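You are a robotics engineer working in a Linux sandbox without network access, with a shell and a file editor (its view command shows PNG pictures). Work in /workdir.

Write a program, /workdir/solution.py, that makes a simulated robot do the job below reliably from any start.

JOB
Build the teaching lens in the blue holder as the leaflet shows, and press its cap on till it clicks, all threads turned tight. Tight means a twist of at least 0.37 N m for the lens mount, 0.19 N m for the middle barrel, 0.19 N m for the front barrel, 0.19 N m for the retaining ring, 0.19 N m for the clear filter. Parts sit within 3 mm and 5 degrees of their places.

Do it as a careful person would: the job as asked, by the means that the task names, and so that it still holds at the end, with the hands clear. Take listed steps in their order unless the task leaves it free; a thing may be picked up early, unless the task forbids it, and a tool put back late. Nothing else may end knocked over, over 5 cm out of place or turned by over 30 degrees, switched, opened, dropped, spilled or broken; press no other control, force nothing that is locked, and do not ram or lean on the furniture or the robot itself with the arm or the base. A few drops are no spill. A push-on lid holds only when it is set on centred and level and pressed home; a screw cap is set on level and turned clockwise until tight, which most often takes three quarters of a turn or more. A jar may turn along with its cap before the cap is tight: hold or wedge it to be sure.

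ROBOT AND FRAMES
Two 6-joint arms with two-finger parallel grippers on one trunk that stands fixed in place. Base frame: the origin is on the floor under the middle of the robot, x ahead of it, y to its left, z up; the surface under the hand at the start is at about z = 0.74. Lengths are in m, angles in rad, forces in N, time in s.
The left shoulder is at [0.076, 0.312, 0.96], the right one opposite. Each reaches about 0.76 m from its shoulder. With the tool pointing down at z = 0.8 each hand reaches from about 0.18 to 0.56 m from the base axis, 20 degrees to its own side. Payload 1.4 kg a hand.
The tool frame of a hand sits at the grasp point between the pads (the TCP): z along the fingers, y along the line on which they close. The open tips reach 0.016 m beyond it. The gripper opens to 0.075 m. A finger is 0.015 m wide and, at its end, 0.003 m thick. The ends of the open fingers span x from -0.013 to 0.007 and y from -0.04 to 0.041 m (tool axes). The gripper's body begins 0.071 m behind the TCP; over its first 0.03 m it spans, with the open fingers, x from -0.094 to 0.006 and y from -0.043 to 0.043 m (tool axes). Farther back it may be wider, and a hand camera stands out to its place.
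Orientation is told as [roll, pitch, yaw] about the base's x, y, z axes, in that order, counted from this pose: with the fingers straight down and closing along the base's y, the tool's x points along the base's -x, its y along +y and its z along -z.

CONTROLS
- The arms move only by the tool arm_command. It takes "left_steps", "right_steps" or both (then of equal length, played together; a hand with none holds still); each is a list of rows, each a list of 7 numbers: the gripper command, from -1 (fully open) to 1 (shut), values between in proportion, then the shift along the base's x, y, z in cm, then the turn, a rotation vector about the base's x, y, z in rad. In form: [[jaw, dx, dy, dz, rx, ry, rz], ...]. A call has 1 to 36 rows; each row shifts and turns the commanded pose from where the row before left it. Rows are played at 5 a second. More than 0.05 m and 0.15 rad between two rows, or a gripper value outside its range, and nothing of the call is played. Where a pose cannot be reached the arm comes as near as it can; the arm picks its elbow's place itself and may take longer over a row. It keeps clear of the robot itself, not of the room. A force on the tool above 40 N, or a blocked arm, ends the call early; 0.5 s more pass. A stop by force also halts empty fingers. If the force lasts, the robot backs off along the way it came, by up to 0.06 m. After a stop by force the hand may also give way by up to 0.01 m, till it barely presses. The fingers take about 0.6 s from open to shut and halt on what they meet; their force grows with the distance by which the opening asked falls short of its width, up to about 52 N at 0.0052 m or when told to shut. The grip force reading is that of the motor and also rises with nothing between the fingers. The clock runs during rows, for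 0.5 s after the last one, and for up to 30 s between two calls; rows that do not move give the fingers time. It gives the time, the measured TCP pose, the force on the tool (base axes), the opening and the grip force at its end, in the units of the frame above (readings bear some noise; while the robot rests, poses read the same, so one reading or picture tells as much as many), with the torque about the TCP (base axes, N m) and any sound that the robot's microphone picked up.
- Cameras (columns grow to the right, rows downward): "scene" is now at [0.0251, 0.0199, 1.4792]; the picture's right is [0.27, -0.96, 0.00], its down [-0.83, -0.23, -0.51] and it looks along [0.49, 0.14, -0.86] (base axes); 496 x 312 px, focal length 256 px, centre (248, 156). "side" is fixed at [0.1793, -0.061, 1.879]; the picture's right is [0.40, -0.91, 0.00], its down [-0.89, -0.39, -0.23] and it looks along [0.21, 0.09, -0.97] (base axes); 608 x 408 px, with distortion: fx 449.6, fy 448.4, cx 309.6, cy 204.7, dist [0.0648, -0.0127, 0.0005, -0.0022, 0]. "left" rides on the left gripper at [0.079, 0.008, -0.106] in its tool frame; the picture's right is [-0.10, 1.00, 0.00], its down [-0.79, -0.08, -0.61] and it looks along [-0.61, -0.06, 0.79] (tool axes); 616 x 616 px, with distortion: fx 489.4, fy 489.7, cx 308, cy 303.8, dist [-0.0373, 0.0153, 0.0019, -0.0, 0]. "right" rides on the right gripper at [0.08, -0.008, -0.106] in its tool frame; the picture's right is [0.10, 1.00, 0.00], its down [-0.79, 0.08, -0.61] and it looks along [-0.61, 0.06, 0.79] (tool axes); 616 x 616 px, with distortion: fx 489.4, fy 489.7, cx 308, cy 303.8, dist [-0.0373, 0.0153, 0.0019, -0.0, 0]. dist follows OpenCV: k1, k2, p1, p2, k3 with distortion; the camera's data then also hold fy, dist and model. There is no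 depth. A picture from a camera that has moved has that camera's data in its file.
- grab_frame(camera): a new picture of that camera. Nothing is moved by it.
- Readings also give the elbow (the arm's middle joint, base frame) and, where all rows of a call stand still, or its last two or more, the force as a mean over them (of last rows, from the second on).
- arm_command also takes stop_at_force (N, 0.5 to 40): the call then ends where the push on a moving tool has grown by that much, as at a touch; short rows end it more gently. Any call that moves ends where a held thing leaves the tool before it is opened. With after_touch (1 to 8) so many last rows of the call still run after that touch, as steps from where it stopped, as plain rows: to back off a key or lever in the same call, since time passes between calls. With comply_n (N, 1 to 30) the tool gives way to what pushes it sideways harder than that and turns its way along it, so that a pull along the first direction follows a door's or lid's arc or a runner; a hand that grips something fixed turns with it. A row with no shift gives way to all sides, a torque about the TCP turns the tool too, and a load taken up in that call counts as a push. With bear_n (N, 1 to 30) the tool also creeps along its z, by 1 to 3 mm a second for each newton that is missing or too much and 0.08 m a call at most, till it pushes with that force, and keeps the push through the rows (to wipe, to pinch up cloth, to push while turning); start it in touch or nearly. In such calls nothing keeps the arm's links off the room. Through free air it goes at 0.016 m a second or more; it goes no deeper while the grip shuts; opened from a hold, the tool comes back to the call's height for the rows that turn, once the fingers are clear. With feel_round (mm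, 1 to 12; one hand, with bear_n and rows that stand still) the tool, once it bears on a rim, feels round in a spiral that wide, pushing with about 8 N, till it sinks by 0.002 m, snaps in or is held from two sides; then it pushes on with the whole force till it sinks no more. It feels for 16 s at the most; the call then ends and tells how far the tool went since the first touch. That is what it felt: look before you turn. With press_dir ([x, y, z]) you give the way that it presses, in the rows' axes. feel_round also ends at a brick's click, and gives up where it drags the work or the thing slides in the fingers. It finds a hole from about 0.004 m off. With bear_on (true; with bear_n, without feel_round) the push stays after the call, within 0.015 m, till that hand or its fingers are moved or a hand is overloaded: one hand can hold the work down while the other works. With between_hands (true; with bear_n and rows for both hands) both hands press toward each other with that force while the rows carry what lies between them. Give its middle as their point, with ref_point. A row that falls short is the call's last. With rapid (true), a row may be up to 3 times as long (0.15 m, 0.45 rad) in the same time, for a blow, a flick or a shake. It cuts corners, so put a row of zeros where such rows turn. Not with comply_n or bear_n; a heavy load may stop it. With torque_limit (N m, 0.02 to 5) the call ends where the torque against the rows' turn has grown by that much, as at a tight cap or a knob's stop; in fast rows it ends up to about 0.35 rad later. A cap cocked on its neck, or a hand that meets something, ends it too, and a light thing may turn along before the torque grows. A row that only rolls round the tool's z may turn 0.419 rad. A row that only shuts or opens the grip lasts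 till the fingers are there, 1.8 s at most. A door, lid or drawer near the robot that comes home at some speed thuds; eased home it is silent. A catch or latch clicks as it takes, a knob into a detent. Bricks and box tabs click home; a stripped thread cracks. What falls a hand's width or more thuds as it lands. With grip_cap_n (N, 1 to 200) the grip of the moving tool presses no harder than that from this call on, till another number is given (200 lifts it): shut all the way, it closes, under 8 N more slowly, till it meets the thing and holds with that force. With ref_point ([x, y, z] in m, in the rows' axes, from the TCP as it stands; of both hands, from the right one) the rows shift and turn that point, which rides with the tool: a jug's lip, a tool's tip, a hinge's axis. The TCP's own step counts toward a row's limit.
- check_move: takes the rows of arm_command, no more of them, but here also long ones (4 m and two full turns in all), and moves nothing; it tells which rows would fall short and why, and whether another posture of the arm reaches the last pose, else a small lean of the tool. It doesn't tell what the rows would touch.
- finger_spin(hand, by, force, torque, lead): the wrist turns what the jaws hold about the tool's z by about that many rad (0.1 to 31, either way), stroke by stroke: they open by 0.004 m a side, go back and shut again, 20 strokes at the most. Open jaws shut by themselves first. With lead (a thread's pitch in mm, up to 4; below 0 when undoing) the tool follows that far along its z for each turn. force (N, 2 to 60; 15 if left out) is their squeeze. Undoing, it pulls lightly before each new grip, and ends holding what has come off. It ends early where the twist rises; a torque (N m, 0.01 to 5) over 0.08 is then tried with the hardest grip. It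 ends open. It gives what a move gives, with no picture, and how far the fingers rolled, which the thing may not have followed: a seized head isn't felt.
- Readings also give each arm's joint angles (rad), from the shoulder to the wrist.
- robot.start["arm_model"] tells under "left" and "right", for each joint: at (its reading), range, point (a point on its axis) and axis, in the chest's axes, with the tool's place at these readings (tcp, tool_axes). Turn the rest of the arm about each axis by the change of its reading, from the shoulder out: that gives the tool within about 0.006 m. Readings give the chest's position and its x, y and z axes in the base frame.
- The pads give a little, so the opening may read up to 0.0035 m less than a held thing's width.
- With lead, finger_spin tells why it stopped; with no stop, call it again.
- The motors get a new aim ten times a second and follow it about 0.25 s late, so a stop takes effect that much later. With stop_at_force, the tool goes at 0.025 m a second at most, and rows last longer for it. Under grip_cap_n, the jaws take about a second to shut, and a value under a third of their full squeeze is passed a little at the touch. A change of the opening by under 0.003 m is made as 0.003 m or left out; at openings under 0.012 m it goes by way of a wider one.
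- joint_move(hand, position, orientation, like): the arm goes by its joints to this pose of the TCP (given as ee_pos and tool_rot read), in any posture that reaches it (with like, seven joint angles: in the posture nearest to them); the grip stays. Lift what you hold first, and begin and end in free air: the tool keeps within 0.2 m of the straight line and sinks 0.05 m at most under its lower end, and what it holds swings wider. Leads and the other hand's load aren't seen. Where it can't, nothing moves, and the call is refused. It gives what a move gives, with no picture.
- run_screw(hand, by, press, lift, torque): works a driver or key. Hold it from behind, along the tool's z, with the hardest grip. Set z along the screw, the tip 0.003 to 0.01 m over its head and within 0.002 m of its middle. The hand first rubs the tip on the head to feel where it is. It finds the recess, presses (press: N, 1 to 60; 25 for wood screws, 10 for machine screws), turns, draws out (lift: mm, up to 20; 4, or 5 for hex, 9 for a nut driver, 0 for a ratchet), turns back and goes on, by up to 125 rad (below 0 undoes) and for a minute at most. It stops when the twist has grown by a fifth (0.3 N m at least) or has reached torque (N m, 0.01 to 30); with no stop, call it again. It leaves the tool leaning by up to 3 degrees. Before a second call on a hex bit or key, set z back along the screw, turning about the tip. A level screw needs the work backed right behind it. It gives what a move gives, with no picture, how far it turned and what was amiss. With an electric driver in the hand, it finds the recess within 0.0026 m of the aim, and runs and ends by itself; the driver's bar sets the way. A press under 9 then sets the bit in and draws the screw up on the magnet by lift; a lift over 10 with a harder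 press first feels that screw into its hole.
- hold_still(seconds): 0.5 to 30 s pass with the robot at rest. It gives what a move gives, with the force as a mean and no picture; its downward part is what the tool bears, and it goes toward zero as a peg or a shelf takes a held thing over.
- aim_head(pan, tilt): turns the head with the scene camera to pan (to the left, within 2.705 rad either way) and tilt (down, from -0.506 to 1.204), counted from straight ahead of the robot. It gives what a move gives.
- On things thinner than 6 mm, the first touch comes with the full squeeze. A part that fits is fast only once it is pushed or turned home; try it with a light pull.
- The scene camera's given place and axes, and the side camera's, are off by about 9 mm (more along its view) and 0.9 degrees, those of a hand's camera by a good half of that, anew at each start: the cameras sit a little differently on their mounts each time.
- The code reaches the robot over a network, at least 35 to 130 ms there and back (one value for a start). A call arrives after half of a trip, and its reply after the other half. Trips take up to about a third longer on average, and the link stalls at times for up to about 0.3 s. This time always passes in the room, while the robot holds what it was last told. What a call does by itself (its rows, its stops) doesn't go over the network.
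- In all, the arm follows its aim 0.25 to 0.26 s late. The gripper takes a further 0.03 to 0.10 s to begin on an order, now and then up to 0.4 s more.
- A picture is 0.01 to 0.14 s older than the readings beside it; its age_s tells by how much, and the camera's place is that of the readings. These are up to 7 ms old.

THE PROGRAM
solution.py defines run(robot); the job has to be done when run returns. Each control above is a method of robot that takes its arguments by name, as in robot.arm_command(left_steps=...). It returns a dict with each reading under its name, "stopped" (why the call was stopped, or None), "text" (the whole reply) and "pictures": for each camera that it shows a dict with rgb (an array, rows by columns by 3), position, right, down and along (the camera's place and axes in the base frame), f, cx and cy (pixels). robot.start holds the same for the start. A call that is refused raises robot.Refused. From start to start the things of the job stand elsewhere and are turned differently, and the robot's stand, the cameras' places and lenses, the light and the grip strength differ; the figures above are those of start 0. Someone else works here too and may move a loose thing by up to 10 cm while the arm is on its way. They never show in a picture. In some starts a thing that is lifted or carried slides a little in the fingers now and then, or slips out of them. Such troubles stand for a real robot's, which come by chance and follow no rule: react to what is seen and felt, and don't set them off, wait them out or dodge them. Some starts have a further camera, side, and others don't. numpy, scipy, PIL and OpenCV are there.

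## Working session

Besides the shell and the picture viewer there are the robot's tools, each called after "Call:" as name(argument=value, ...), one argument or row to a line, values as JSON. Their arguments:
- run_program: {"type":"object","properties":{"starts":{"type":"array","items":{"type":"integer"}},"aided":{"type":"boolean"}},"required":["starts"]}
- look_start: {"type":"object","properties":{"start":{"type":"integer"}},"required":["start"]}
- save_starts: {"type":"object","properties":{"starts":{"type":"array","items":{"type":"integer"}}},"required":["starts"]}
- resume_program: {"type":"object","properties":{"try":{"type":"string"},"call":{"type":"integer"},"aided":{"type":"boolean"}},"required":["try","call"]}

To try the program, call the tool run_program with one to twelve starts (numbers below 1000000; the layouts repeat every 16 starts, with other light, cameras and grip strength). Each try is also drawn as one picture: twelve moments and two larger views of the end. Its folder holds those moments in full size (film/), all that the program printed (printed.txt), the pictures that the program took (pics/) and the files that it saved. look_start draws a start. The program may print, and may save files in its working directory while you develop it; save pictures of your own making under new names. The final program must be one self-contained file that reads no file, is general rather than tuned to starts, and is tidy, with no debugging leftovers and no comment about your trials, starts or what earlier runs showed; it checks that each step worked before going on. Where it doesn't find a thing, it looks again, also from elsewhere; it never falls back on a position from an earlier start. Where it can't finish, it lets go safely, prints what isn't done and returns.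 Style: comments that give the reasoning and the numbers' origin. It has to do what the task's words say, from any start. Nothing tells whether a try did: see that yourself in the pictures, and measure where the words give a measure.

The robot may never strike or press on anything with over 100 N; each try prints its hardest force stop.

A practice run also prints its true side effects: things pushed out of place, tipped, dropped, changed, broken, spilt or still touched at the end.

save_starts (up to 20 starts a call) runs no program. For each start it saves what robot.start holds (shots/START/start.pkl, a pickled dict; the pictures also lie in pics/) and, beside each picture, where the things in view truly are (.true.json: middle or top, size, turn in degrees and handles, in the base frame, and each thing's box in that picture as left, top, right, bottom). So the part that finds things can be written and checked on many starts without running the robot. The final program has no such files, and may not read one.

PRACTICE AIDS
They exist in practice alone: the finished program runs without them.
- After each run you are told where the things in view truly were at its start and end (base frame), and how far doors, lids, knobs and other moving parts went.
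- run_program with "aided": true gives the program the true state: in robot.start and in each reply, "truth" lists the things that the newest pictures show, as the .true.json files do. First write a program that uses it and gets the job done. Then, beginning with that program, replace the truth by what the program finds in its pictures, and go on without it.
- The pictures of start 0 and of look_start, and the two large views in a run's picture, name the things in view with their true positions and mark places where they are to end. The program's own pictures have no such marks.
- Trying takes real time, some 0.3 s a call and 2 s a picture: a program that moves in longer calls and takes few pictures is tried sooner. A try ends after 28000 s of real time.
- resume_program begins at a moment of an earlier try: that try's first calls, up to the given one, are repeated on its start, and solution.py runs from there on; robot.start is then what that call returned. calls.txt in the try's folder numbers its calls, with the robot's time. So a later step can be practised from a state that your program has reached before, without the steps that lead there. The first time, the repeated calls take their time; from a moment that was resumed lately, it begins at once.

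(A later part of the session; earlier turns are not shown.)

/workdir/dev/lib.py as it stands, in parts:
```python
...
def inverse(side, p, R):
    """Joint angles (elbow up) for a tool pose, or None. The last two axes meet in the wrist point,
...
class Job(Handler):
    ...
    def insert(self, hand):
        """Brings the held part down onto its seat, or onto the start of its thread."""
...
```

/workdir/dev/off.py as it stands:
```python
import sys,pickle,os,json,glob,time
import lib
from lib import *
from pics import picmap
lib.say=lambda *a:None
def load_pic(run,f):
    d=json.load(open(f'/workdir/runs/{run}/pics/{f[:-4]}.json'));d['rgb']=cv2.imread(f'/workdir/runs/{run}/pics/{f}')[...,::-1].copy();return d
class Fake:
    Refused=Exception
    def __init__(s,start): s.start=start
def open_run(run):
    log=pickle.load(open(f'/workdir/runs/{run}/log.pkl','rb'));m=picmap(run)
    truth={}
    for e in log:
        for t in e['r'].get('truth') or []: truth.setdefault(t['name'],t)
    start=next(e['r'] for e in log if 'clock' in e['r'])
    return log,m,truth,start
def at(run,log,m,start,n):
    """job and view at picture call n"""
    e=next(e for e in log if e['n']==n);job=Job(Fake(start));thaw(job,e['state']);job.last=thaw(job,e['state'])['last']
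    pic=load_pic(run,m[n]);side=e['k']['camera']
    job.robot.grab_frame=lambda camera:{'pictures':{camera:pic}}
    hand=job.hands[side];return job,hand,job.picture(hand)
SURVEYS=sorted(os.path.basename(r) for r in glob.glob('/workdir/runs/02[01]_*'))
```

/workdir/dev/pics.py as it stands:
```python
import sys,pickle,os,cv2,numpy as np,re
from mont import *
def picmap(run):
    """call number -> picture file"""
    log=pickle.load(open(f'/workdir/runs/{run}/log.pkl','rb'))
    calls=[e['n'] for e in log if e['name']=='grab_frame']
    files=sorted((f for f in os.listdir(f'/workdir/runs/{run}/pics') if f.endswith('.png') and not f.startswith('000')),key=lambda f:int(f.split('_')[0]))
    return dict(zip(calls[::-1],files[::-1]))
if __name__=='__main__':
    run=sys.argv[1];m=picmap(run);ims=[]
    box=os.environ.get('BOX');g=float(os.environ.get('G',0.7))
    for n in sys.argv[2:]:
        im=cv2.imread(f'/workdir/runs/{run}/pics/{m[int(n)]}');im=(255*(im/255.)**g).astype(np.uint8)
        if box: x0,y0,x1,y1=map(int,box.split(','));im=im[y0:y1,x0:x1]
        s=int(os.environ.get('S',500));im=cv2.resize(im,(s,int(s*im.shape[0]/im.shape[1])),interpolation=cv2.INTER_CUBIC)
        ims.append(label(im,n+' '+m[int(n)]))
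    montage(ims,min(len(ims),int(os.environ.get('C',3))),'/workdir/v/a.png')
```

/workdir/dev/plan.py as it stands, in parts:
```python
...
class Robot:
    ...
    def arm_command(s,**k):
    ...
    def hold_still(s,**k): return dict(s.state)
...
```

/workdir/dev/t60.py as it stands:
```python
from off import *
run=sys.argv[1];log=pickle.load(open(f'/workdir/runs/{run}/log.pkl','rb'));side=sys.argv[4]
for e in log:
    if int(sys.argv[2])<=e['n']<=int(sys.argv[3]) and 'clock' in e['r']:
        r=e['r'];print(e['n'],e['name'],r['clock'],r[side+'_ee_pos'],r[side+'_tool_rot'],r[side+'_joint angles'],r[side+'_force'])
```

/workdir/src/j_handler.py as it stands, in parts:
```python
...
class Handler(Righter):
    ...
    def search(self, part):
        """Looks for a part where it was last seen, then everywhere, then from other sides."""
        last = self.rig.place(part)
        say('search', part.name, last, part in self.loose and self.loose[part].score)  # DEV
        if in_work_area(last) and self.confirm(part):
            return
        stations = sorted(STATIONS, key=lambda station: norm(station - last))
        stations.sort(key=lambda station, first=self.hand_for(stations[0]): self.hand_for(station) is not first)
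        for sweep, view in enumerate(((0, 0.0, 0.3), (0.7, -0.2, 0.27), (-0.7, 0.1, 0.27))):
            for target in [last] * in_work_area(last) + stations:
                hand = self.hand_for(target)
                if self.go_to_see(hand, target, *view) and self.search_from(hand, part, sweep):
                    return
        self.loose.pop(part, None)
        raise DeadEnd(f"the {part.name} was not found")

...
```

```bash
cd /workdir; sed -i 's/for target in \[last\] \* in_work_area(last) + stations:/for target in filter(in_work_area, [last] + stations):/' src/j_handler.py; for s in 144 150 145; do echo == $s; grep -v '^#\|  seen\|  NEW\|  MISS' runs/036_start$s/say.txt | cut -c1-220 | sed -n '/PART/,$p'; done
```

```text
== 144
PART lens mount
set right lens mount left [1.46 0.32 0.  ] (array([0.4282, 0.3369, 0.74  ]), np.float64(1.2999999999999998))
  locate lens mount ('0.78', array([-0.3, -0.3,  0.1]), array([ 0., -0.,  1.]))
  TRUTH lens mount [0.544, 0.27, 0.757] foot [0.74, 0.774] yaw -127.0 tilt 0
  locate lens mount ('0.79', array([-0.1, -0.8,  0. ]), array([ 0., -0.,  1.]))
  TRUTH lens mount [0.544, 0.27, 0.757] foot [0.74, 0.774] yaw -127.0 tilt 0
  locate lens mount ('0.80', array([-0.2,  0.7,  0.1]), array([ 0.01, -0.  ,  1.  ]))
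  TRUTH lens mount [0.439, 0.329, 0.757] foot [0.74, 0.774] yaw -136.0 tilt 0
  locate lens mount ('0.52', array([-4.7, -4.3, -0.2]), array([-0.24, -0.94, -0.23]))
  TRUTH lens mount [0.434, 0.324, 0.765] foot [0.726, 0.804] yaw 139.0 tilt 103
== PHOTOS inverted
  RAW {'name': 'lens mount', 'centre': [0.439, 0.334, 0.757], 'size': [0.054, 0.054, 0.034], 'yaw': 99.0, 'tilt': 180, 'foot_top_z': [0.74, 0.774]}
== CHECKPOINT 151 inverted
search lens mount [0.4274 0.3384 0.74  ] False
ERROR search:1693 < take_stock:1707 < body:2233 TypeError("can't multiply sequence by non-int of type 'numpy.bool'")
TIME wall 273 cpu 42 {'arm_command': 130, 'aim_head': 1, 'grab_frame': 60, 'hold_still': 31}
== 150
PART focus ring
set right focus ring left [1.67 0.32 0.  ] (array([0.3275, 0.2173, 0.74  ]), np.float64(-1.2000000000000002))
  locate focus ring ('0.73', array([-0.2, -0.4,  0.3]), array([0.  , 0.01, 1.  ]))
  TRUTH focus ring [0.54, 0.375, 0.752] foot [0.74, 0.764] yaw 57.0 tilt 0
  locate focus ring ('0.70', array([ 0.6, -1. ,  0.1]), array([-0.  ,  0.01,  1.  ]))
  TRUTH focus ring [0.54, 0.375, 0.752] foot [0.74, 0.764] yaw 57.0 tilt 0
  locate focus ring ('0.57', array([-1. , -0.6,  0.2]), array([-0.01,  0.  ,  1.  ]))
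  TRUTH focus ring [0.323, 0.212, 0.752] foot [0.74, 0.764] yaw -106.0 tilt 0
  locate focus ring ('0.74', array([-0.2, -0.6,  0.1]), array([-0.36,  0.93, -0.  ]))
  TRUTH focus ring [0.324, 0.213, 0.768] foot [0.728, 0.809] yaw -159.0 tilt 90
== PHOTOS inverted
  RAW {'name': 'focus ring', 'centre': [0.325, 0.211, 0.752], 'size': [0.058, 0.058, 0.024], 'yaw': 145.0, 'tilt': 180, 'foot_top_z': [0.74, 0.764]}
== CHECKPOINT 134 inverted
search focus ring [0.3254 0.2177 0.74  ] False
  examine focus ring [0.328  0.2157 0.74  ] [396, 446, -28, -78, -30, -44, -34, -34, -47, -53, -43, -24, -34, -41, -101, -92, -33, -36, -20, -39, -34, -49, -36, -24, -24, -21]
  best 1 [0.73, 0.74, 0.75] [0.3277 0.2153 0.7642] [-0.0052  0.0011 -1.    ]
  TRUTH focus ring [0.325, 0.211, 0.752] foot [0.74, 0.764] yaw 145.0 tilt 180
set right focus ring left [1.19 0.32 2.  ] (array([0.3275, 0.2173, 0.74  ]), np.float64(-0.9000000000000001))
  locate focus ring ('0.62', array([0.3, 0.7, 0.2]), array([-0.01, -0.01, -1.  ]))
  TRUTH focus ring [0.325, 0.211, 0.752] foot [0.74, 0.764] yaw 145.0 tilt 180
  locate focus ring ('0.59', array([ 0.6,  0.5, -0.3]), array([-0.,  0., -1.]))
  TRUTH focus ring [0.325, 0.211, 0.752] foot [0.74, 0.764] yaw 145.0 tilt 180
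TROUBLE stopped in row 3 (left hand): the held thing left the tool; the commanded pose is now the measured one
search focus ring [0.3266 0.2189 0.74  ] False
  examine focus ring [0.3251 0.2173 0.74  ] [389, 440, -62, -81, -59, -20, -68, -54, -50, -39, -64, -42, -25, -34, -64, -57, -51, -45, -18, -46, -75, -47, -49, -12, -17, -21]
  best 1 [0.72, 0.74, 0.75] [0.3253 0.2168 0.7642] [-0.0065  0.0018 -1.    ]
  TRUTH focus ring [0.322, 0.212, 0.752] foot [0.74, 0.764] yaw 145.0 tilt 180
set right focus ring left [1.2  0.32 2.  ] (array([0.3275, 0.2173, 0.74  ]), np.float64(-0.9000000000000001))
  locate focus ring ('0.61', array([0.1, 0.7, 0.1]), array([-0.01, -0.01, -1.  ]))
  TRUTH focus ring [0.322, 0.212, 0.752] foot [0.74, 0.764] yaw 145.0 tilt 180
  locate focus ring ('0.59', array([0.1, 0. , 0. ]), array([-0.01, -0.  , -1.  ]))
  TRUTH focus ring [0.322, 0.212, 0.752] foot [0.74, 0.764] yaw 145.0 tilt 180
  locate focus ring ('0.59', array([-1.8, -3.3,  0.1]), array([-0., -0., -1.]))
  TRUTH focus ring [0.322, 0.212, 0.752] foot [0.74, 0.764] yaw 25.0 tilt 180
  locate focus ring ('0.64', array([ 2. , -2.5,  0.3]), array([-0.63,  0.78, -0.01]))
  TRUTH focus ring [0.326, 0.211, 0.768] foot [0.734, 0.803] yaw 38.0 tilt 90
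search focus ring [0.3291 0.2159 0.74  ] False
  examine focus ring [0.3294 0.2158 0.74  ] [454, 425, -52, -68, -16, -39, -58, -36, -58, -71, -73, -73, -50, -53, -75, -59, -29, -29, -31, -63, -79, -84, -54, -86, -30, -56]
  best 0 [0.76, 0.74, 0.76] [0.3283 0.2158 0.7403] [ 0.0076 -0.0052  1.    ]
  TRUTH focus ring [0.326, 0.211, 0.752] foot [0.74, 0.764] yaw 49.0 tilt 0
  RAW {'name': 'focus ring', 'centre': [0.326, 0.211, 0.752], 'size': [0.058, 0.058, 0.024], 'yaw': 49.0, 'tilt': 0, 'foot_top_z': [0.74, 0.764]}
RESULT inverted focus ring 0 [2.3 4.8]
== CHECKPOINT 234 righted
set right focus ring left [1.2  0.32 0.  ] (array([0.3275, 0.2173, 0.74  ]), np.float64(-0.9000000000000001))
  locate focus ring ('0.77', array([ 0.1, -0. ,  0.4]), array([0.01, 0.01, 1.  ]))
  TRUTH focus ring [0.326, 0.211, 0.752] foot [0.74, 0.764] yaw 49.0 tilt 0
  locate focus ring ('0.71', array([ 0.2, -0.1,  0.1]), array([0.01, 0.01, 1.  ]))
  TRUTH focus ring [0.326, 0.211, 0.752] foot [0.74, 0.764] yaw 49.0 tilt 0
  locate focus ring ('0.57', array([-1.8, -0.3,  0.1]), array([ 0., -0.,  1.]))
  TRUTH focus ring [0.322, 0.213, 0.752] foot [0.74, 0.764] yaw -70.0 tilt 0
== PHOTOS lying
  RAW {'name': 'focus ring', 'centre': [0.325, 0.216, 0.768], 'size': [0.058, 0.058, 0.024], 'yaw': -142.0, 'tilt': 90, 'foot_top_z': [0.734, 0.803]}
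== CHECKPOINT 280 lying
search focus ring [0.321  0.2215 0.74  ] False
ERROR search:1693 < take_stock:1707 < body:2233 TypeError("can't multiply sequence by non-int of type 'numpy.bool'")
TIME wall 488 cpu 63 {'arm_command': 261, 'aim_head': 1, 'grab_frame': 90, 'hold_still': 61}
== 145
PART small lens cell
set right small lens cell left [1.09 0.32 0.  ] (array([0.3321, 0.1514, 0.74  ]), np.float64(-1.4000000000000001))
  locate small lens cell ('0.78', array([ 0.1, -0. ,  0.2]), array([-0.01, -0.01,  1.  ]))
  TRUTH small lens cell [0.472, 0.135, 0.752] foot [0.74, 0.764] yaw 0.0 tilt 0
  locate small lens cell ('0.78', array([-0.3, -0.2, -0. ]), array([-0.01, -0.01,  1.  ]))
  TRUTH small lens cell [0.472, 0.135, 0.752] foot [0.74, 0.764] yaw 0.0 tilt 0
  locate small lens cell ('0.72', array([-2. , -0.5,  0.2]), array([ 0.01, -0.01,  1.  ]))
  TRUTH small lens cell [0.328, 0.164, 0.752] foot [0.74, 0.764] yaw -143.0 tilt 0
  locate small lens cell ('0.73', array([-1.3, -2. ,  0.6]), array([-0.18,  0.98, -0.02]))
  TRUTH small lens cell [0.328, 0.162, 0.755] foot [0.736, 0.774] yaw -168.0 tilt 90
== PHOTOS inverted
  RAW {'name': 'small lens cell', 'centre': [0.33, 0.162, 0.752], 'size': [0.03, 0.03, 0.024], 'yaw': 171.0, 'tilt': 180, 'foot_top_z': [0.74, 0.764]}
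== CHECKPOINT 140 inverted
search small lens cell [0.33   0.1522 0.74  ] False
  examine small lens cell [0.3324 0.1498 0.74  ] [217, 277, 21, 36, 14, 28, 6, 13, 11, 8, 2, -8, -2, -2, 25, 26, -8, 15, 0, 18, 9, 21, 20, 4, 20, 6]
  best 1 [0.86, 0.88, 0.87] [0.3322 0.1498 0.7642] [ 0.0067 -0.0091 -0.9999]
  TRUTH small lens cell [0.33, 0.162, 0.752] foot [0.74, 0.764] yaw 171.0 tilt 180
set right small lens cell right [1.93 0.32 2.  ] (array([ 0.3178, -0.0346,  0.74  ]), np.float64(1.9999999999999996))
  locate small lens cell ('0.75', array([ 0.6, -0.5, -0.1]), array([ 0.,  0., -1.]))
  TRUTH small lens cell [0.33, 0.162, 0.752] foot [0.74, 0.764] yaw 171.0 tilt 180
  locate small lens cell ('0.69', array([0.2, 0.1, 0.1]), array([-0.01,  0.01, -1.  ]))
  TRUTH small lens cell [0.33, 0.162, 0.752] foot [0.74, 0.764] yaw 171.0 tilt 180
  locate small lens cell ('0.67', array([-1.6,  1.7,  0.3]), array([-0.01,  0.02, -1.  ]))
  TRUTH small lens cell [0.319, -0.024, 0.752] foot [0.74, 0.764] yaw 175.0 tilt 180
  locate small lens cell ('0.71', array([-15.2,   9.8,   0.5]), array([ 0.44, -0.9 , -0.02]))
  TRUTH small lens cell [0.311, -0.025, 0.755] foot [0.735, 0.775] yaw -153.0 tilt 90
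search small lens cell [ 0.3173 -0.0349  0.74  ] False
  examine small lens cell [ 0.3128 -0.0278  0.74  ] [328, 214, 11, 6, 10, 18, 8, 9, 14, -11, -6, -1, -9, -5, -1, -2, 16, 3, 31, 25, 32, -4, 18, 27, 36, 31]
  best 0 [0.82, 0.82, 0.81] [ 0.3133 -0.0269  0.7401] [-0.0035  0.0071  1.    ]
  TRUTH small lens cell [0.315, -0.016, 0.752] foot [0.74, 0.764] yaw -90.0 tilt 0
  RAW {'name': 'small lens cell', 'centre': [0.315, -0.016, 0.752], 'size': [0.03, 0.03, 0.024], 'yaw': -90.0, 'tilt': 0, 'foot_top_z': [0.74, 0.764]}
RESULT inverted small lens cell 0 [ -1.7 -10.9]
== CHECKPOINT 215 righted
set right small lens cell right [2.32 0.32 0.  ] (array([ 0.3178, -0.0346,  0.74  ]), np.float64(1.9999999999999996))
  locate small lens cell ('0.65', array([-0.5,  0.7,  0.2]), array([ 0.01, -0.01,  1.  ]))
  TRUTH small lens cell [0.315, -0.016, 0.752] foot [0.74, 0.764] yaw -90.0 tilt 0
  locate small lens cell ('0.69', array([-0.6,  0. , -0.1]), array([ 0.  , -0.01,  1.  ]))
  TRUTH small lens cell [0.315, -0.016, 0.752] foot [0.74, 0.764] yaw -90.0 tilt 0
  locate small lens cell ('0.77', array([ 0.7, -4.3,  0.4]), array([-0.  ,  0.03,  1.  ]))
  TRUTH small lens cell [0.32, -0.026, 0.752] foot [0.74, 0.764] yaw -108.0 tilt 0
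== PHOTOS lying
  RAW {'name': 'small lens cell', 'centre': [0.319, -0.022, 0.755], 'size': [0.03, 0.03, 0.024], 'yaw': -153.0, 'tilt': 90, 'foot_top_z': [0.734, 0.776]}
== CHECKPOINT 264 lying
search small lens cell [ 0.3231 -0.0462  0.74  ] False
ERROR search:1693 < take_stock:1707 < body:2233 TypeError("can't multiply sequence by non-int of type 'numpy.bool'")
TIME wall 417 cpu 52 {'arm_command': 232, 'aim_head': 1, 'grab_frame': 79, 'hold_still': 43}
```

```bash
cd /workdir; for s in 155 149; do echo == $s; sed -n '/PART/,$p' runs/036_start$s/say.txt | cut -c1-260; done
```

```text
== 155
PART front cap
set right front cap right [0.84 0.62 0.  ] (array([ 0.46, -0.3 ,  0.74]), np.float64(-1.2000000000000002))
#108 t=190 r rows 12 p [ 0.6665 -0.1562  0.8265] yaw 0.83 F [-6.15, -0.51, -0.4] T [0.03, -0.04, -0.03] op 0.0699 0.1   
#111 picture right
  locate front cap ('0.80', array([ 1.6, -2.1,  0.3]), array([-0.  , -0.01,  1.  ]))
  TRUTH front cap [0.671, -0.156, 0.746] foot [0.74, 0.752] yaw 35.0 tilt 0
#112 t=193 r rows 2 p [ 0.665  -0.1592  0.8213] yaw 0.83 F [-9.7, -0.6, -0.9] T [0.01, -0.02, -0.02] op 0.0699 0.1   
#113 t=194 r rows 2 p [ 0.6414 -0.1651  0.773 ] yaw 0.84 F [2.2, 1.2, -0.9] T [0.01, -0.01, -0.02] op 0.0699 0.1  stopped in row 2 (right hand): the force on the tool passed its limit at 40 N (the readings are from after the stop); the commanded pose is now th
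#114 t=195 r rows 1 p [ 0.6328 -0.1666  0.762 ] yaw 0.84 F [5.96, 0.94, -0.72] T [-0.03, 0.05, -0.01] op 0.0699 0.0   {'stops so far': '1, the hardest at 40 N'}
#115 t=197 r rows 5 p [ 0.6059 -0.1709  0.7777] yaw 0.83 F [4.9, 0.3, -0.7] T [0.01, 0.03, -0.02] op 0.0699 0.0  stopped in row 5 (right hand): the force on the tool passed its limit at 40 N (the readings are from after the stop); the commanded pose is now the
ERROR move:850 < go:853 < set_right:1575 < body:2229 Trouble('stopped in row 5 (right hand): the force on the tool passed its limit at 40 N (the readings are from after the stop); the commanded pose is now the measured one')
TIME wall 214 cpu 50 {'arm_command': 79, 'aim_head': 1, 'grab_frame': 45, 'hold_still': 29}
== 149
PART flat lens cell
set right flat lens cell right [1.88 0.32 0.  ] (array([ 0.4284, -0.1442,  0.74  ]), np.float64(-0.8000000000000002))
#90 t=150 r rows 20 p [ 0.5208 -0.1202  0.8197] yaw 1.88 F [-2.76, -0.6, -0.46] T [0.02, -0.01, 0.01] op 0.049 0.2   
#92 picture right
  locate flat lens cell ('0.15', array([  8.4, -14.2,   0.9]), array([-0.03,  0.06,  1.  ]))
  TRUTH flat lens cell [0.52, -0.178, 0.747] foot [0.74, 0.755] yaw 111.0 tilt 0
#93 t=152 r rows 1 p [ 0.5208 -0.1211  0.8195] yaw 1.88 F [-1.02, -0.26, 0.26] T [-0.02, -0.01, -0.02] op 0.049 0.2   
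#94 t=153 r rows 2 p [ 0.5211 -0.121   0.8204] yaw 1.88 F [0.0, -0.1, 0.2] T [-0.02, 0.02, 0.04] op 0.049 0.0   
ERROR locate:1457 < bring:1544 < set_right:1567 < body:2229 Trouble('the flat lens cell does not lie as expected')
TIME wall 181 cpu 38 {'arm_command': 67, 'aim_head': 1, 'grab_frame': 41, 'hold_still': 24}
```

```bash
cd /workdir/dev; python3 t60.py 036_start155 107 116 right 2>&1 | cut -c1-250; grep -c "passed its limit" ../runs/03[23]*/say.txt | grep -v ":0"
```

```text
108 arm_command 190.0 [0.6747, -0.1532, 0.85] [-0.077, -0.743, 0.878] [0.168, 1.183, 0.0, 0.623, 0.682, 1.178, -0.546] [-6.9, -1.2, 0.1]
109 hold_still 191.1 [0.6753, -0.1531, 0.8518] [-0.079, -0.745, 0.88] [0.168, 1.185, 0.0, 0.614, 0.688, 1.178, -0.546] [-5.2, -0.4, -0.4]
110 hold_still 192.1 [0.6754, -0.1531, 0.8518] [-0.079, -0.745, 0.88] [0.168, 1.185, 0.0, 0.614, 0.688, 1.178, -0.546] [-5.7, -0.5, -0.1]
112 arm_command 193.3 [0.676, -0.1569, 0.8441] [-0.066, -0.733, 0.871] [0.161, 1.223, 0.0, 0.564, 0.717, 1.175, -0.552] [-9.7, -0.6, -0.9]
113 arm_command 194.3 [0.6538, -0.1627, 0.793] [0.014, -0.632, 0.825] [0.161, 1.271, 0.0, 0.623, 0.735, 1.187, -0.565] [2.2, 1.2, -0.9]
114 arm_command 195.2 [0.6445, -0.1645, 0.7797] [0.049, -0.593, 0.804] [0.161, 1.295, 0.0, 0.609, 0.77, 1.187, -0.567] [6.0, 1.3, -0.3]
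115 arm_command 196.8 [0.6178, -0.1681, 0.7928] [0.126, -0.501, 0.768] [0.162, 1.276, 0.0, 0.569, 0.944, 1.187, -0.569] [4.9, 0.3, -0.7]
```

```bash
cd /workdir; ls runs/036_start155/film; python3 - <<'E'
import pickle,sys
sys.path.insert(0,'dev')
import numpy as np
np.set_printoptions(precision=3,suppress=True,linewidth=200)
log=pickle.load(open('runs/036_start155/log.pkl','rb'))
for e in log:
    if e['n']>=108 and e['name']=='arm_command':
        print(e['n'],np.array(e['k']['right_steps'])[-5:],e['cmd0'][0],{k:v for k,v in e['r'].items() if k not in('truth',) and not k.startswith('left') and 'chest' not in k})
E
```

```text
00_0s.png
01_7s.png
02_27s.png
03_42s.png
04_59s.png
05_74s.png
06_98s.png
07_113s.png
08_134s.png
09_149s.png
10_181s.png
11_197s.png
108 [[-0.861  0.653 -0.226 -0.544 -0.009 -0.027  0.108]
 [-0.861  0.669 -0.225 -0.556 -0.009 -0.027  0.108]
 [-0.861  0.695 -0.221 -0.566 -0.008 -0.026  0.107]
 [-0.861 -0.     0.     0.     0.    -0.    -0.   ]
 [-0.861  0.     0.     0.     0.     0.    -0.   ]] [ 0.611 -0.131  0.887] {'stopped': None, 'clock': 190.0, 'right_ee_pos': [0.6747, -0.1532, 0.85], 'right_tool_rot': [-0.077, -0.743, 0.878], 'right_force': [-6.9, -1.2, 0.1], 'right_mean force': [-6.15, -0.51, -0.4], 'right_ft_torque': [0.03, -0.04, -0.03], 'right_opening': 0.0699, 'right_finger_force': 0.1, 'right_joint angles': [0.168, 1.183, 0.0, 0.623, 0.682, 1.178, -0.546], 'right_elbow': [0.321, -0.2561, 1.0603], "right joints allow a turn about the tool's z of": [0.349, -1.396], 'head pan, tilt': [0.202, 1.0]}
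112 [[-0.861  0.428 -0.289 -0.077 -0.004 -0.002 -0.   ]
 [-0.861  0.     0.     0.    -0.    -0.    -0.   ]] [ 0.675 -0.154  0.842] {'stopped': None, 'clock': 193.3, 'right_ee_pos': [0.676, -0.1569, 0.8441], 'right_tool_rot': [-0.066, -0.733, 0.871], 'right_force': [-9.7, -0.6, -0.9], 'right_ft_torque': [0.01, -0.02, -0.02], 'right_opening': 0.0699, 'right_finger_force': 0.1, 'right_joint angles': [0.161, 1.223, 0.0, 0.564, 0.717, 1.175, -0.552], 'right_elbow': [0.3249, -0.2571, 1.0499], "right joints allow a turn about the tool's z of": [0.175, -1.396], 'head pan, tilt': [0.202, 1.0]}
113 [[-0.861  0.203 -0.002 -0.251 -0.003  0.004  0.002]
 [-0.861  0.     0.     0.     0.     0.    -0.   ]] [ 0.679 -0.157  0.841] {'stopped': 'stopped in row 2 (right hand): the force on the tool passed its limit at 40 N (the readings are from after the stop); the commanded pose is now the measured one', 'clock': 194.3, 'right_ee_pos': [0.6538, -0.1627, 0.793], 'right_tool_rot': [0.014, -0.632, 0.825], 'right_force': [2.2, 1.2, -0.9], 'right_ft_torque': [0.01, -0.01, -0.02], 'right_opening': 0.0699, 'right_finger_force': 0.1, 'right_joint angles': [0.161, 1.271, 0.0, 0.623, 0.735, 1.187, -0.565], 'right_elbow': [0.329, -0.256, 1.038], "right joints allow a turn about the tool's z of": [0.349, -1.396], 'head pan, tilt': [0.202, 1.0], 'stops so far': '1, the hardest at 40 N', 'stopped in row 2 (right hand)': 'the force on the tool passed its limit at 40 N (the readings are from after the stop); the commanded pose is now the measured one'}
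114 [[-0.851  0.     0.     0.     0.     0.     0.   ]] [ 0.654 -0.163  0.793] {'stopped': None, 'clock': 195.2, 'right_ee_pos': [0.6445, -0.1645, 0.7797], 'right_tool_rot': [0.049, -0.593, 0.804], 'right_force': [6.0, 1.3, -0.3], 'right_mean force': [5.96, 0.94, -0.72], 'right_ft_torque': [-0.03, 0.05, -0.01], 'right_opening': 0.0699, 'right_finger_force': 0.0, 'right_joint angles': [0.161, 1.295, 0.0, 0.609, 0.77, 1.187, -0.567], 'right_elbow': [0.3312, -0.256, 1.032], "right joints allow a turn about the tool's z of": [0.349, -1.396], 'head pan, tilt': [0.202, 1.0], 'stops so far': '1, the hardest at 40 N'}
115 [[-0.851 -0.69  -0.12   0.218 -0.006  0.036 -0.001]
 [-0.851  0.239  0.067  1.553  0.002 -0.012  0.   ]
 [-0.851  0.243  0.074  1.559  0.002 -0.012  0.001]
 [-0.851  0.267  0.088  1.574  0.002 -0.012  0.001]
 [-0.851  0.     0.     0.    -0.     0.     0.   ]] [ 0.654 -0.163  0.793] {'stopped': 'stopped in row 5 (right hand): the force on the tool passed its limit at 40 N (the readings are from after the stop); the commanded pose is now the measured one', 'clock': 196.8, 'right_ee_pos': [0.6178, -0.1681, 0.7928], 'right_tool_rot': [0.126, -0.501, 0.768], 'right_force': [4.9, 0.3, -0.7], 'right_ft_torque': [0.01, 0.03, -0.02], 'right_opening': 0.0699, 'right_finger_force': 0.0, 'right_joint angles': [0.162, 1.276, 0.0, 0.569, 0.944, 1.187, -0.569], 'right_elbow': [0.329, -0.2559, 1.037], "right joints allow a turn about the tool's z of": [0.175, -1.396], 'head pan, tilt': [0.202, 1.0], 'stops so far': '2, the hardest at 40 N', 'stopped in row 5 (right hand)': 'the force on the tool passed its limit at 40 N (the readings are from after the stop); the commanded pose is now the measured one'}
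```

View /workdir/runs/036_start155/film.png

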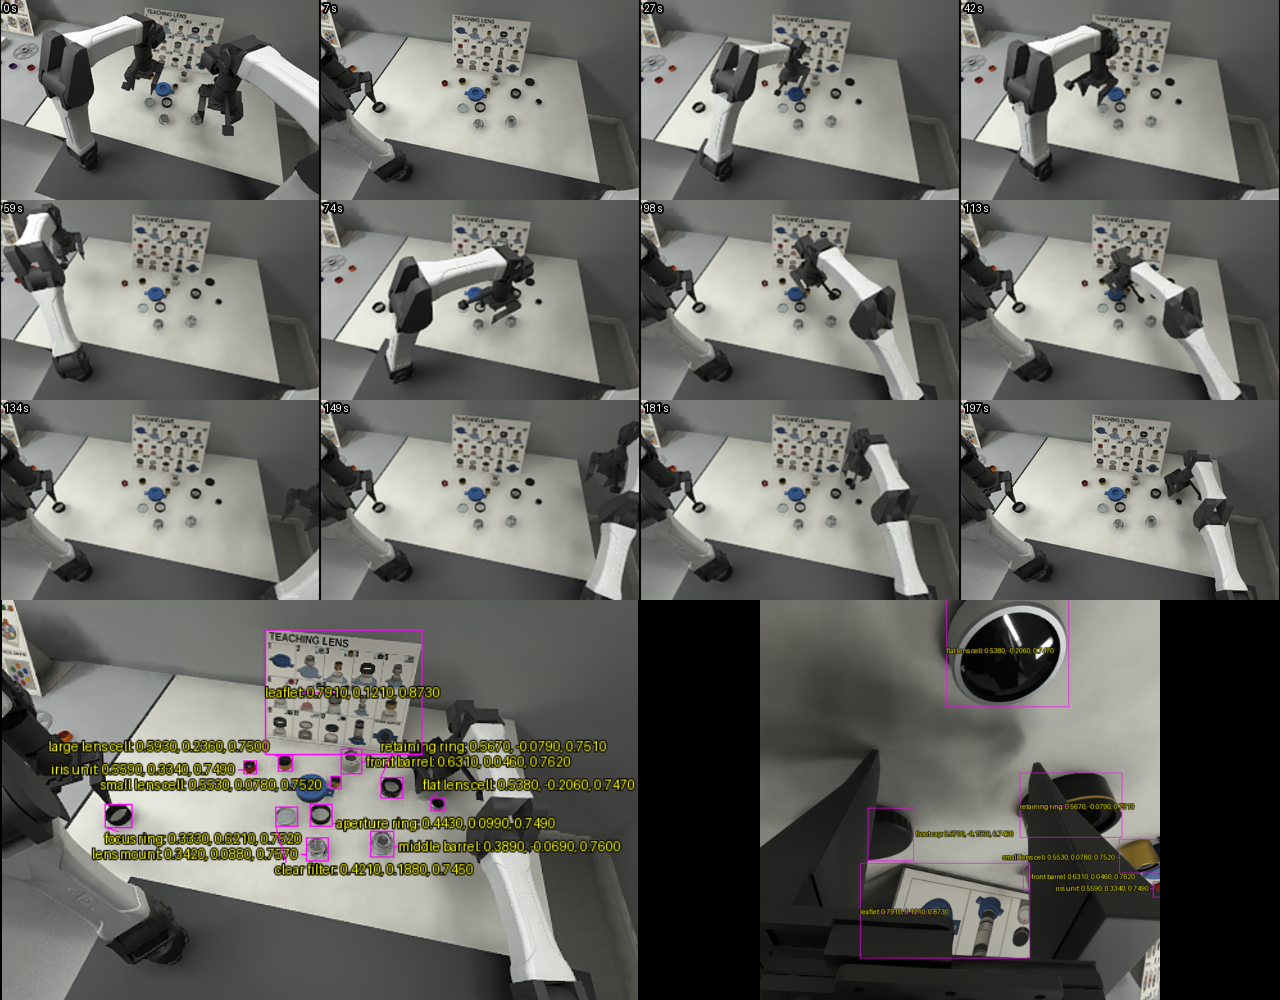

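```bash
cd /workdir/dev; cat > t67.py <<'E'
from off import *
run=sys.argv[1]
log=pickle.load(open(f'/workdir/runs/{run}/log.pkl','rb'))
for e in log:
    if int(sys.argv[2])<=e['n']<=int(sys.argv[3]) and e['name']=='arm_command':
        side='left' if 'left_steps' in e['k'] else 'right';p,R=e['cmd0'];rows=np.array(e['k'][side+'_steps'])
        print(e['n'],'cmd0',p,inverse(side,p,R))
        print('   read',np.array(e['r'][side+'_joint angles'])[[0,1,3,4,5,6]],e['r'][side+'_force'])
E
python3 t67.py 036_start155 100 116; grep -n "cmd0" devtools.py; sed -n 105,120p ../runs/036_start155/calls.txt
```

```text
104 cmd0 [ 0.6265 -0.1976  0.888 ] [ 0.147   1.0914  0.5638  1.0305  1.3287 -0.5302]
   read [0.311 1.054 0.623 0.997 1.756 0.559] [-4.6, -1.0, -0.6]
108 cmd0 [ 0.6112 -0.1314  0.8873] [0.3111 1.0829 0.5816 1.0184 1.7597 0.5615]
   read [ 0.168  1.183  0.623  0.682  1.178 -0.546] [-6.9, -1.2, 0.1]
112 cmd0 [ 0.6746 -0.1538  0.8418] [ 0.1657  1.2311  0.5534  0.7257  1.1752 -0.5499]
   read [ 0.161  1.223  0.564  0.717  1.175 -0.552] [-9.7, -0.6, -0.9]
113 cmd0 [ 0.6789 -0.1566  0.841 ] [ 0.1607  1.2839  0.4502  0.7775  1.1759 -0.5572]
   read [ 0.161  1.271  0.623  0.735  1.187 -0.565] [2.2, 1.2, -0.9]
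114 cmd0 [ 0.6538 -0.1627  0.793 ] [ 0.1607  1.2718  0.6192  0.7356  1.1862 -0.5664]
   read [ 0.161  1.295  0.609  0.77   1.187 -0.567] [6.0, 1.3, -0.3]
115 cmd0 [ 0.6538 -0.1627  0.793 ] [ 0.1607  1.2718  0.6192  0.7356  1.1862 -0.5664]
   read [ 0.162  1.276  0.569  0.944  1.187 -0.569] [4.9, 0.3, -0.7]
30:                h = 'left' if 'left_steps' in k else 'right'; e['cmd0'] = s.job.hands[h].command
105 181.7 s hold_still
106 182.8 s hold_still
107 182.8 s grab_frame
108 190.0 s arm_command
109 191.1 s hold_still
110 192.1 s hold_still
111 192.2 s grab_frame
112 193.3 s arm_command
113 194.3 s arm_command
114 195.2 s arm_command
115 196.8 s arm_command
```

```bash
cd /workdir; cat > solution.py <<'E'
def run(robot):
    def show(t, r):
        print(t, r['clock'], r['right_ee_pos'], r['right_tool_rot'], r['right_joint angles'], r['right_force'], (r.get('stopped') or '')[:40], [k for k in r if 'reach' in k])
    show('start', robot.start)
    for i in range(3):
        show('hold', robot.hold_still(seconds=0.5))
    rows = [[-0.861, 0.203, -0.002, -0.251, -0.003, 0.004, 0.002], [-0.861, 0, 0, 0, 0, 0, 0]]
    print(robot.check_move(right_steps=rows)['text'][:600])
    for i in range(4):
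        show('step', robot.arm_command(right_steps=[[-0.861] + [v / 4 for v in rows[0][1:]]]))
        show('hold', robot.hold_still(seconds=0.5))
    for i in range(4):
        show('step', robot.arm_command(right_steps=[[-0.861] + [v / 4 for v in rows[0][1:]]]))
        show('hold', robot.hold_still(seconds=0.5))
E
```

```text
(no output)
```

Call:
resume_program(
  try="036_start155",
  call=112,
  aided=true,
)

```text
start 155: the program ran to its end; ended at 212 s after 20 calls; force stops 1, the hardest at 40 N; side effects: none; picture: runs/037_start155/film.png
truly, at the start (base frame, m): small lens cell middle [0.553, 0.078, 0.752], turned -104.0 degrees; aperture ring middle [0.443, 0.099, 0.749], turned 62.0 degrees; iris unit middle [0.559, 0.334, 0.749], turned -134.0 degrees; flat lens cell middle [0.538, -0.206, 0.747], turned -64.0 degrees; focus ring middle [0.333, 0.621, 0.752], turned -81.0 degrees; large lens cell middle [0.593, 0.236, 0.75], turned -162.0 degrees; lens mount middle [0.342, 0.088, 0.757], turned 134.0 degrees; middle barrel middle [0.389, -0.069, 0.76], turned 34.0 degrees; front barrel middle [0.631, 0.046, 0.762], turned 90.0 degrees; retaining ring middle [0.567, -0.079, 0.751], turned -114.0 degrees; clear filter middle [0.421, 0.188, 0.745], turned -85.0 degrees; front cap middle [0.671, -0.156, 0.746], turned 35.0 degrees
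truly, at the end (base frame, m): small lens cell middle [0.553, 0.078, 0.752], turned -104.0 degrees; aperture ring middle [0.443, 0.099, 0.749], turned 62.0 degrees; iris unit middle [0.559, 0.334, 0.749], turned -134.0 degrees; flat lens cell middle [0.538, -0.206, 0.747], turned -64.0 degrees; focus ring middle [0.333, 0.621, 0.752], turned -81.0 degrees; large lens cell middle [0.593, 0.236, 0.75], turned -162.0 degrees; lens mount middle [0.342, 0.088, 0.757], turned 134.0 degrees; middle barrel middle [0.389, -0.069, 0.76], turned 34.0 degrees; front barrel middle [0.631, 0.046, 0.762], turned 90.0 degrees; retaining ring middle [0.567, -0.079, 0.751], turned -114.0 degrees; clear filter middle [0.421, 0.188, 0.745], turned -85.0 degrees; front cap middle [0.672, -0.155, 0.746], turned 36.0 degrees; leaflet middle [0.791, 0.121, 0.873], turned -88.0 degrees
[0.6569, -0.16, 0.8073] [0.016, -0.658, 0.818] [0.161, 1.248, 0.0, 0.62, 0.735, 1.175, -0.552] [-22.3, -1.4, -2.9]  []
hold 195.5 [0.6569, -0.1601, 0.8074] [0.016, -0.658, 0.818] [0.161, 1.248, 0.0, 0.62, 0.735, 1.175, -0.552] [-21.7, -3.4, -2.6]  []
hold 196.5 [0.6569, -0.1601, 0.8073] [0.016, -0.658, 0.818] [0.161, 1.248, 0.0, 0.62, 0.735, 1.175, -0.552] [-22.2, -3.2, -2.4]  []
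every row is in reach
step 197.9 [0.6411, -0.1616, 0.7827] [0.065, -0.595, 0.797] [0.162, 1.276, 0.0, 0.641, 0.763, 1.176, -0.56] [-5.6, -0.8, -0.5] stopped in row 1 (right hand): the force []
hold 199.0 [0.6407, -0.1615, 0.777] [0.07, -0.59, 0.794] [0.162, 1.295, 0.0, 0.62, 0.771, 1.176, -0.56] [6.5, 0.1, -0.3]  []
step 199.7 [0.6442, -0.161, 0.7824] [0.058, -0.604, 0.801] [0.162, 1.286, 0.0, 0.621, 0.761, 1.176, -0.56] [5.8, 0.5, 0.9]  []
hold 200.8 [0.644, -0.161, 0.7823] [0.058, -0.604, 0.801] [0.162, 1.286, 0.0, 0.623, 0.761, 1.176, -0.56] [6.5, 0.8, 0.0]  []
step 201.6 [0.6429, -0.1605, 0.7822] [0.059, -0.6, 0.801] [0.164, 1.279, 0.0, 0.635, 0.757, 1.178, -0.56] [-4.9, -0.7, -0.9]  []
hold 202.7 [0.6439, -0.1613, 0.7838] [0.058, -0.604, 0.801] [0.162, 1.278, 0.0, 0.632, 0.757, 1.176, -0.56] [-0.1, -0.2, -0.5]  []
step 203.4 [0.6441, -0.1615, 0.7837] [0.056, -0.604, 0.801] [0.162, 1.279, 0.0, 0.63, 0.759, 1.176, -0.56] [0.6, -0.4, 0.2]  []
hold 204.5 [0.6442, -0.1615, 0.7838] [0.056, -0.604, 0.801] [0.162, 1.279, 0.0, 0.63, 0.759, 1.176, -0.56] [1.1, -0.2, -0.7]  []
step 205.3 [0.6442, -0.1615, 0.7838] [0.056, -0.604, 0.801] [0.162, 1.279, 0.0, 0.63, 0.759, 1.176, -0.56] [0.7, -0.1, 0.0]  []
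hold 206.3 [0.6442, -0.1615, 0.7838] [0.056, -0.604, 0.801] [0.162, 1.279, 0.0, 0.63, 0.759, 1.176, -0.56] [0.3, -0.1, 0.1]  []
step 207.2 [0.647, -0.1616, 0.79] [0.047, -0.614, 0.807] [0.162, 1.276, 0.0, 0.614, 0.766, 1.178, -0.56] [-7.3, -0.5, 1.2]  []
hold 208.3 [0.647, -0.1609, 0.7919] [0.047, -0.614, 0.808] [0.162, 1.276, 0.0, 0.609, 0.77, 1.176, -0.56] [-2.3, -0.5, 0.4]  []
step 209.1 [0.6454, -0.1614, 0.786] [0.057, -0.604, 0.801] [0.162, 1.293, 0.0, 0.595, 0.782, 1.176, -0.56] [-5.5, -0.7, 0.5]  []
hold 210.1 [0.6457, -0.1613, 0.7865] [0.056, -0.606, 0.803] [0.162, 1.292, 0.0, 0.593, 0.782, 1.176, -0.56] [-3.8, 0.2, 0.1]  []
step 210.9 [0.6486, -0.1602, 0.788] [0.047, -0.614, 0.808] [0.164, 1.299, 0.0, 0.578, 0.778, 1.176, -0.56] [-1.9, -0.8, 0.6]  []
hold 212.0 [0.6487, -0.1601, 0.7881] [0.047, -0.614, 0.808] [0.164, 1.299, 0.0, 0.578, 0.778, 1.176, -0.56] [-1.8, -0.7, -0.2]  []
```

```bash
cd /workdir; head -5 runs/037_start155/printed.txt; cd dev; cat > t68.py <<'E'
from off import *
import glob
rows=[]
for f in sorted(glob.glob('/workdir/runs/03[2-6]_*/log.pkl')):
    log=pickle.load(open(f,'rb'));last={}
    for e in log:
        if e['name']!='arm_command': continue
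        side='left' if 'left_steps' in e['k'] else 'right';p,R=e['cmd0']
        # cmd0 is the command at the end of this call
        q=inverse(side,p,R);r=np.array(e['r'][side+'_joint angles'])[[0,1,3,4,5,6]]
        if q is not None and q[2]<0.6: rows.append((f.split('/')[3][:3]+f.split('/')[3][9:],e['n'],side[0],q[1].round(2),q[2].round(2),(r-q)[1:4].round(3),e['r'][side+'_force'][0]))
print(len(rows))
rows.sort(key=lambda r:r[4])
for r in rows[:40]: print(*r)
E
python3 t68.py
```

```text
start 193.3 [0.6761, -0.1568, 0.8442] [-0.066, -0.733, 0.871] [0.161, 1.223, 0.0, 0.564, 0.717, 1.175, -0.552] [-8.9, -1.3, -0.9]  []
hold 194.3 [0.6569, -0.16, 0.8073] [0.016, -0.658, 0.818] [0.161, 1.248, 0.0, 0.62, 0.735, 1.175, -0.552] [-22.3, -1.4, -2.9]  []
hold 195.5 [0.6569, -0.1601, 0.8074] [0.016, -0.658, 0.818] [0.161, 1.248, 0.0, 0.62, 0.735, 1.175, -0.552] [-21.7, -3.4, -2.6]  []
hold 196.5 [0.6569, -0.1601, 0.8073] [0.016, -0.658, 0.818] [0.161, 1.248, 0.0, 0.62, 0.735, 1.175, -0.552] [-22.2, -3.2, -2.4]  []
every row is in reach
212
033136 287 r 1.33 0.3 [-0.763  1.393 -0.647] 1.6
033136 131 l 1.3 0.35 [-0.561  1.088 -0.418] 1.1
032117 874 l 1.32 0.38 [-0.736  0.955 -0.142] 1.3
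032117 959 l 1.32 0.38 [-0.821  1.076 -0.265] 0.1
03514 240 r 1.27 0.41 [-0.005  0.215 -0.214] 2.4
032121 1016 l 1.31 0.42 [ 0.01   0.175 -0.181] -6.2
033136 105 l 1.27 0.42 [-0.004  0.215 -0.228] 3.4
032117 949 l 1.3 0.43 [-0.002  0.21  -0.217] 1.1
032122 203 r 1.3 0.43 [-1.043  1.815 -0.754] 0.7
033121 1030 l 1.29 0.43 [-0.571  0.677 -0.071] -1.3
032121 1029 l 1.3 0.44 [-0.651  0.801 -0.051] -1.1
033121 935 l 1.29 0.45 [ 0.006  0.152 -0.188] -5.7
033121 1020 l 1.28 0.45 [-0.015  0.195 -0.203] -7.2
033137 899 l 1.29 0.45 [ 0.018  0.124 -0.173] -5.3
036155 113 r 1.28 0.45 [-0.013  0.173 -0.042] 2.2
033121 947 l 1.29 0.46 [-0.632  0.787 -0.045] -1.3
033136 259 r 1.25 0.46 [-0.017  0.263 -0.242] 3.8
0352 89 l 1.29 0.47 [ 0.015  0.171 -0.201] -0.5
033125 307 l 1.24 0.48 [-0.61   1.099 -0.382] 1.3
033138 320 r 1.25 0.48 [-0.999  1.722 -0.707] 0.8
03511 139 r 1.25 0.48 [-0.83   1.486 -0.285] 1.5
032121 1112 l 1.26 0.49 [-0.572  0.654 -0.06 ] -2.5
032124 674 l 1.27 0.49 [-0.244  0.279  0.16 ] -3.6
033137 913 l 1.27 0.49 [-0.611  0.732 -0.03 ] -0.1
033137 991 l 1.26 0.49 [ 0.023  0.179 -0.184] -4.6
033138 309 r 1.24 0.49 [ 0.009  0.197 -0.206] 0.0
032121 1101 l 1.25 0.5 [ 0.02   0.168 -0.184] -1.5
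032123 15 l 1.1 0.5 [-0.579  1.168 -0.909] -0.1
032123 117 r 1.12 0.5 [-0.159  0.324 -0.276] 2.2
032125 313 l 1.25 0.5 [-0.107  0.177 -0.066] 1.2
033128 95 l 1.1 0.5 [-0.038  0.367 -0.66 ] -2.2
033134 939 l 1.25 0.5 [ 0.015  0.166 -0.19 ] -0.8
033141 98 l 1.25 0.5 [-0.023  0.033 -0.004] 0.6
03511 133 r 1.25 0.5 [ 0.023  0.157 -0.189] -5.0
0356 63 r 0.97 0.5 [-0.35   0.615 -0.054] 0.5
036145 23 l 1.0 0.5 [-0.369  0.63  -0.053] -0.9
036145 38 l 1.0 0.5 [-0.174  0.415 -0.44 ] 1.5
032119 317 l 1.22 0.51 [-0.448  0.807 -0.275] 0.3
033134 547 l 1.21 0.51 [-0.62   0.909 -0.189] -0.3
0348 94 r 0.96 0.51 [-0.771  1.175 -0.196] 0.5
```

```bash
cd /workdir/dev; cat > t68.py <<'E'
from off import *
import glob
rows=[]
for f in sorted(glob.glob('/workdir/runs/03[2-6]_*/log.pkl')):
    log=pickle.load(open(f,'rb'));last={}
    for i,e in enumerate(log):
        if e['name']!='arm_command': continue
        side='left' if 'left_steps' in e['k'] else 'right';p,R=e['cmd0']
        prev=next((x for x in log[:i][::-1] if 'clock' in x['r']),None)
        if prev is None: continue
        q=inverse(side,p,R);r=np.array(prev['r'][side+'_joint angles'])[[0,1,3,4,5,6]]
        if q is not None and q[2]<0.6: rows.append((f.split('/')[3][:3]+f.split('/')[3][9:],prev['n'],prev['name'][:4],side[0],q[1].round(2),q[2].round(2),(r-q)[1:4].round(3),prev['r'][side+'_force'][0],((np.array(prev['r'][side+'_ee_pos'])-p)*1e3).round(0)))
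print(len(rows))
rows.sort(key=lambda r:r[5])
for r in rows[:45]: print(*r)
E
python3 t68.py
```

```text
212
033136 285 hold r 1.33 0.3 [-0.056  0.184 -0.048] -17.5 [-18.  -5. -24.]
033136 129 hold l 1.3 0.35 [-0.029  0.073 -0.031] -3.6 [-4.  1. -4.]
032117 872 hold l 1.32 0.38 [-0.054  0.084 -0.037] -3.6 [-2.  2.  6.]
032117 957 hold l 1.32 0.38 [-0.037  0.088 -0.047] -3.3 [-2.  1. -4.]
03514 239 arm_ r 1.27 0.41 [-0.003 -0.012 -0.055] -4.8 [17.  2.  6.]
032121 1015 arm_ l 1.31 0.42 [ 0.06  -0.066  0.054] 1.8 [ -8.  -2. -17.]
033136 104 arm_ l 1.27 0.42 [ 0.022 -0.062  0.026] -3.1 [ 3. -1.  5.]
032117 948 arm_ l 1.3 0.43 [-0.007  0.007 -0.009] -3.5 [ 1. -0.  3.]
032122 201 hold r 1.3 0.43 [-0.015  0.047 -0.014] -1.1 [-5. -0. -7.]
033121 1028 hold l 1.29 0.43 [ 0.012  0.028 -0.01 ] 5.0 [ -5.   3. -14.]
032121 1027 hold l 1.3 0.44 [ 0.033 -0.019  0.024] 3.0 [ -6.  -1. -14.]
033121 934 arm_ l 1.29 0.45 [ 0.083 -0.085  0.07 ] 3.6 [-11.  -2. -25.]
033121 1019 arm_ l 1.28 0.45 [ 0.042 -0.039  0.026] 3.8 [ -3.   3. -13.]
033137 898 arm_ l 1.29 0.45 [ 0.094 -0.111  0.081] 2.8 [ -9.  -3. -24.]
036155 112 arm_ r 1.28 0.45 [-0.061  0.114 -0.06 ] -9.7 [-3. -0.  3.]
033121 945 hold l 1.29 0.46 [ 0.035 -0.076  0.043] 2.2 [1. 0. 1.]
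033136 258 arm_ r 1.25 0.46 [-0.028  0.008 -0.02 ] -4.9 [ 6.  1. 16.]
0352 88 arm_ l 1.29 0.47 [-0.027  0.047 -0.033] -5.3 [ 1. -1.  3.]
033125 305 hold l 1.24 0.48 [-0.006  0.045 -0.017] 0.2 [-4.  3. -9.]
033138 318 hold r 1.25 0.48 [-0.02  0.05 -0.02] -1.0 [-3. -1. -3.]
03511 138 arm_ r 1.25 0.48 [-0.033  0.083 -0.027] -12.7 [-7. -3. -6.]
032121 1110 hold l 1.26 0.49 [ 0.001 -0.004  0.003] 1.6 [ 0. -0.  0.]
032124 672 hold l 1.27 0.49 [ 0.018  0.026 -0.011] 6.0 [ -6.   2. -18.]
033137 911 hold l 1.27 0.49 [ 0.11  -0.17   0.096] 1.7 [ -3.  -1. -15.]
033137 990 arm_ l 1.26 0.49 [ 0.002 -0.003  0.004] 2.5 [ 0.  2. -1.]
033138 308 arm_ r 1.24 0.49 [-0.012  0.013 -0.009] -2.1 [-0.  1.  3.]
032121 1100 arm_ l 1.25 0.5 [-0.001  0.007  0.001] 0.3 [-1.  2. -2.]
032123 13 hold l 1.1 0.5 [ 0.002 -0.009 -0.072] -2.5 [17. -6. -0.]
032123 115 hold r 1.12 0.5 [-0.026  0.059 -0.026] -8.2 [-3. -2. -2.]
032125 311 hold l 1.25 0.5 [-0.016  0.027 -0.013] -0.9 [0. 0. 2.]
033128 93 hold l 1.1 0.5 [-0.021  0.032 -0.022] -0.2 [-0.  1.  2.]
033134 938 arm_ l 1.25 0.5 [ 0.022 -0.043  0.02 ] -0.4 [ 2. -1. -0.]
033141 96 hold l 1.25 0.5 [ 0.007 -0.013  0.009] -0.6 [-0. -1. -0.]
03511 132 arm_ r 1.25 0.5 [-0.05   0.044 -0.039] -6.4 [ 5. -1. 19.]
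0356 61 hold r 0.97 0.5 [ 0.003 -0.013  0.011] -2.0 [-1.  2.  2.]
036145 21 hold l 1.0 0.5 [-0.004  0.001  0.001] -0.3 [-1. -1.  1.]
036145 36 hold l 1.0 0.5 [-0.019  0.042 -0.019] -0.1 [-2. -0. -1.]
032119 315 hold l 1.22 0.51 [ 0.011  0.036 -0.013] 2.3 [ -4.   5. -15.]
033134 545 hold l 1.21 0.51 [-0.008  0.065 -0.026] -0.4 [ -7.   2. -14.]
0348 92 hold r 0.96 0.51 [-0.005  0.02  -0.025] 0.4 [ 3. -2. -2.]
0348 98 arm_ l 1.21 0.51 [-0.014  0.012 -0.005] -1.6 [ 1. -0.  4.]
0352 95 arm_ l 1.28 0.51 [-0.014  0.031 -0.011] -5.5 [-2. -1. -1.]
036144 70 hold r 1.23 0.51 [-0.005  0.004 -0.003] -0.6 [0. 1. 2.]
032114 162 hold l 1.3 0.52 [ 0.026 -0.016  0.024] 0.4 [ -4.   3. -15.]
032117 61 hold r 1.13 0.52 [ 0.002  0.002 -0.004] 0.3 [ 1. -0. -2.]
```

```bash
cd /workdir; cat > solution.py <<'E'
def run(robot):
    def show(t, r):
        q = r['right_joint angles']
        open('say.txt', 'a').write('%s %s %s %s %s %s %s %s\n' % (t, r['clock'], r['right_ee_pos'], r['right_tool_rot'][1], [q[1], q[3], q[4]], r['right_force'], (r.get('stopped') or '')[:40], [k for k in r if 'reach' in k]))
    show('start', robot.start)
    show('hold', robot.hold_still(seconds=10))
    for sign in (1, -1):
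      for i in range(8):
        show('step %d' % sign, robot.arm_command(right_steps=[[-0.861, 0.1 * sign, 0.02 * sign, -0.02 * sign, 0, 0, 0]]))
        show('hold', robot.hold_still(seconds=1.5))
E
```

```text
(no output)
```

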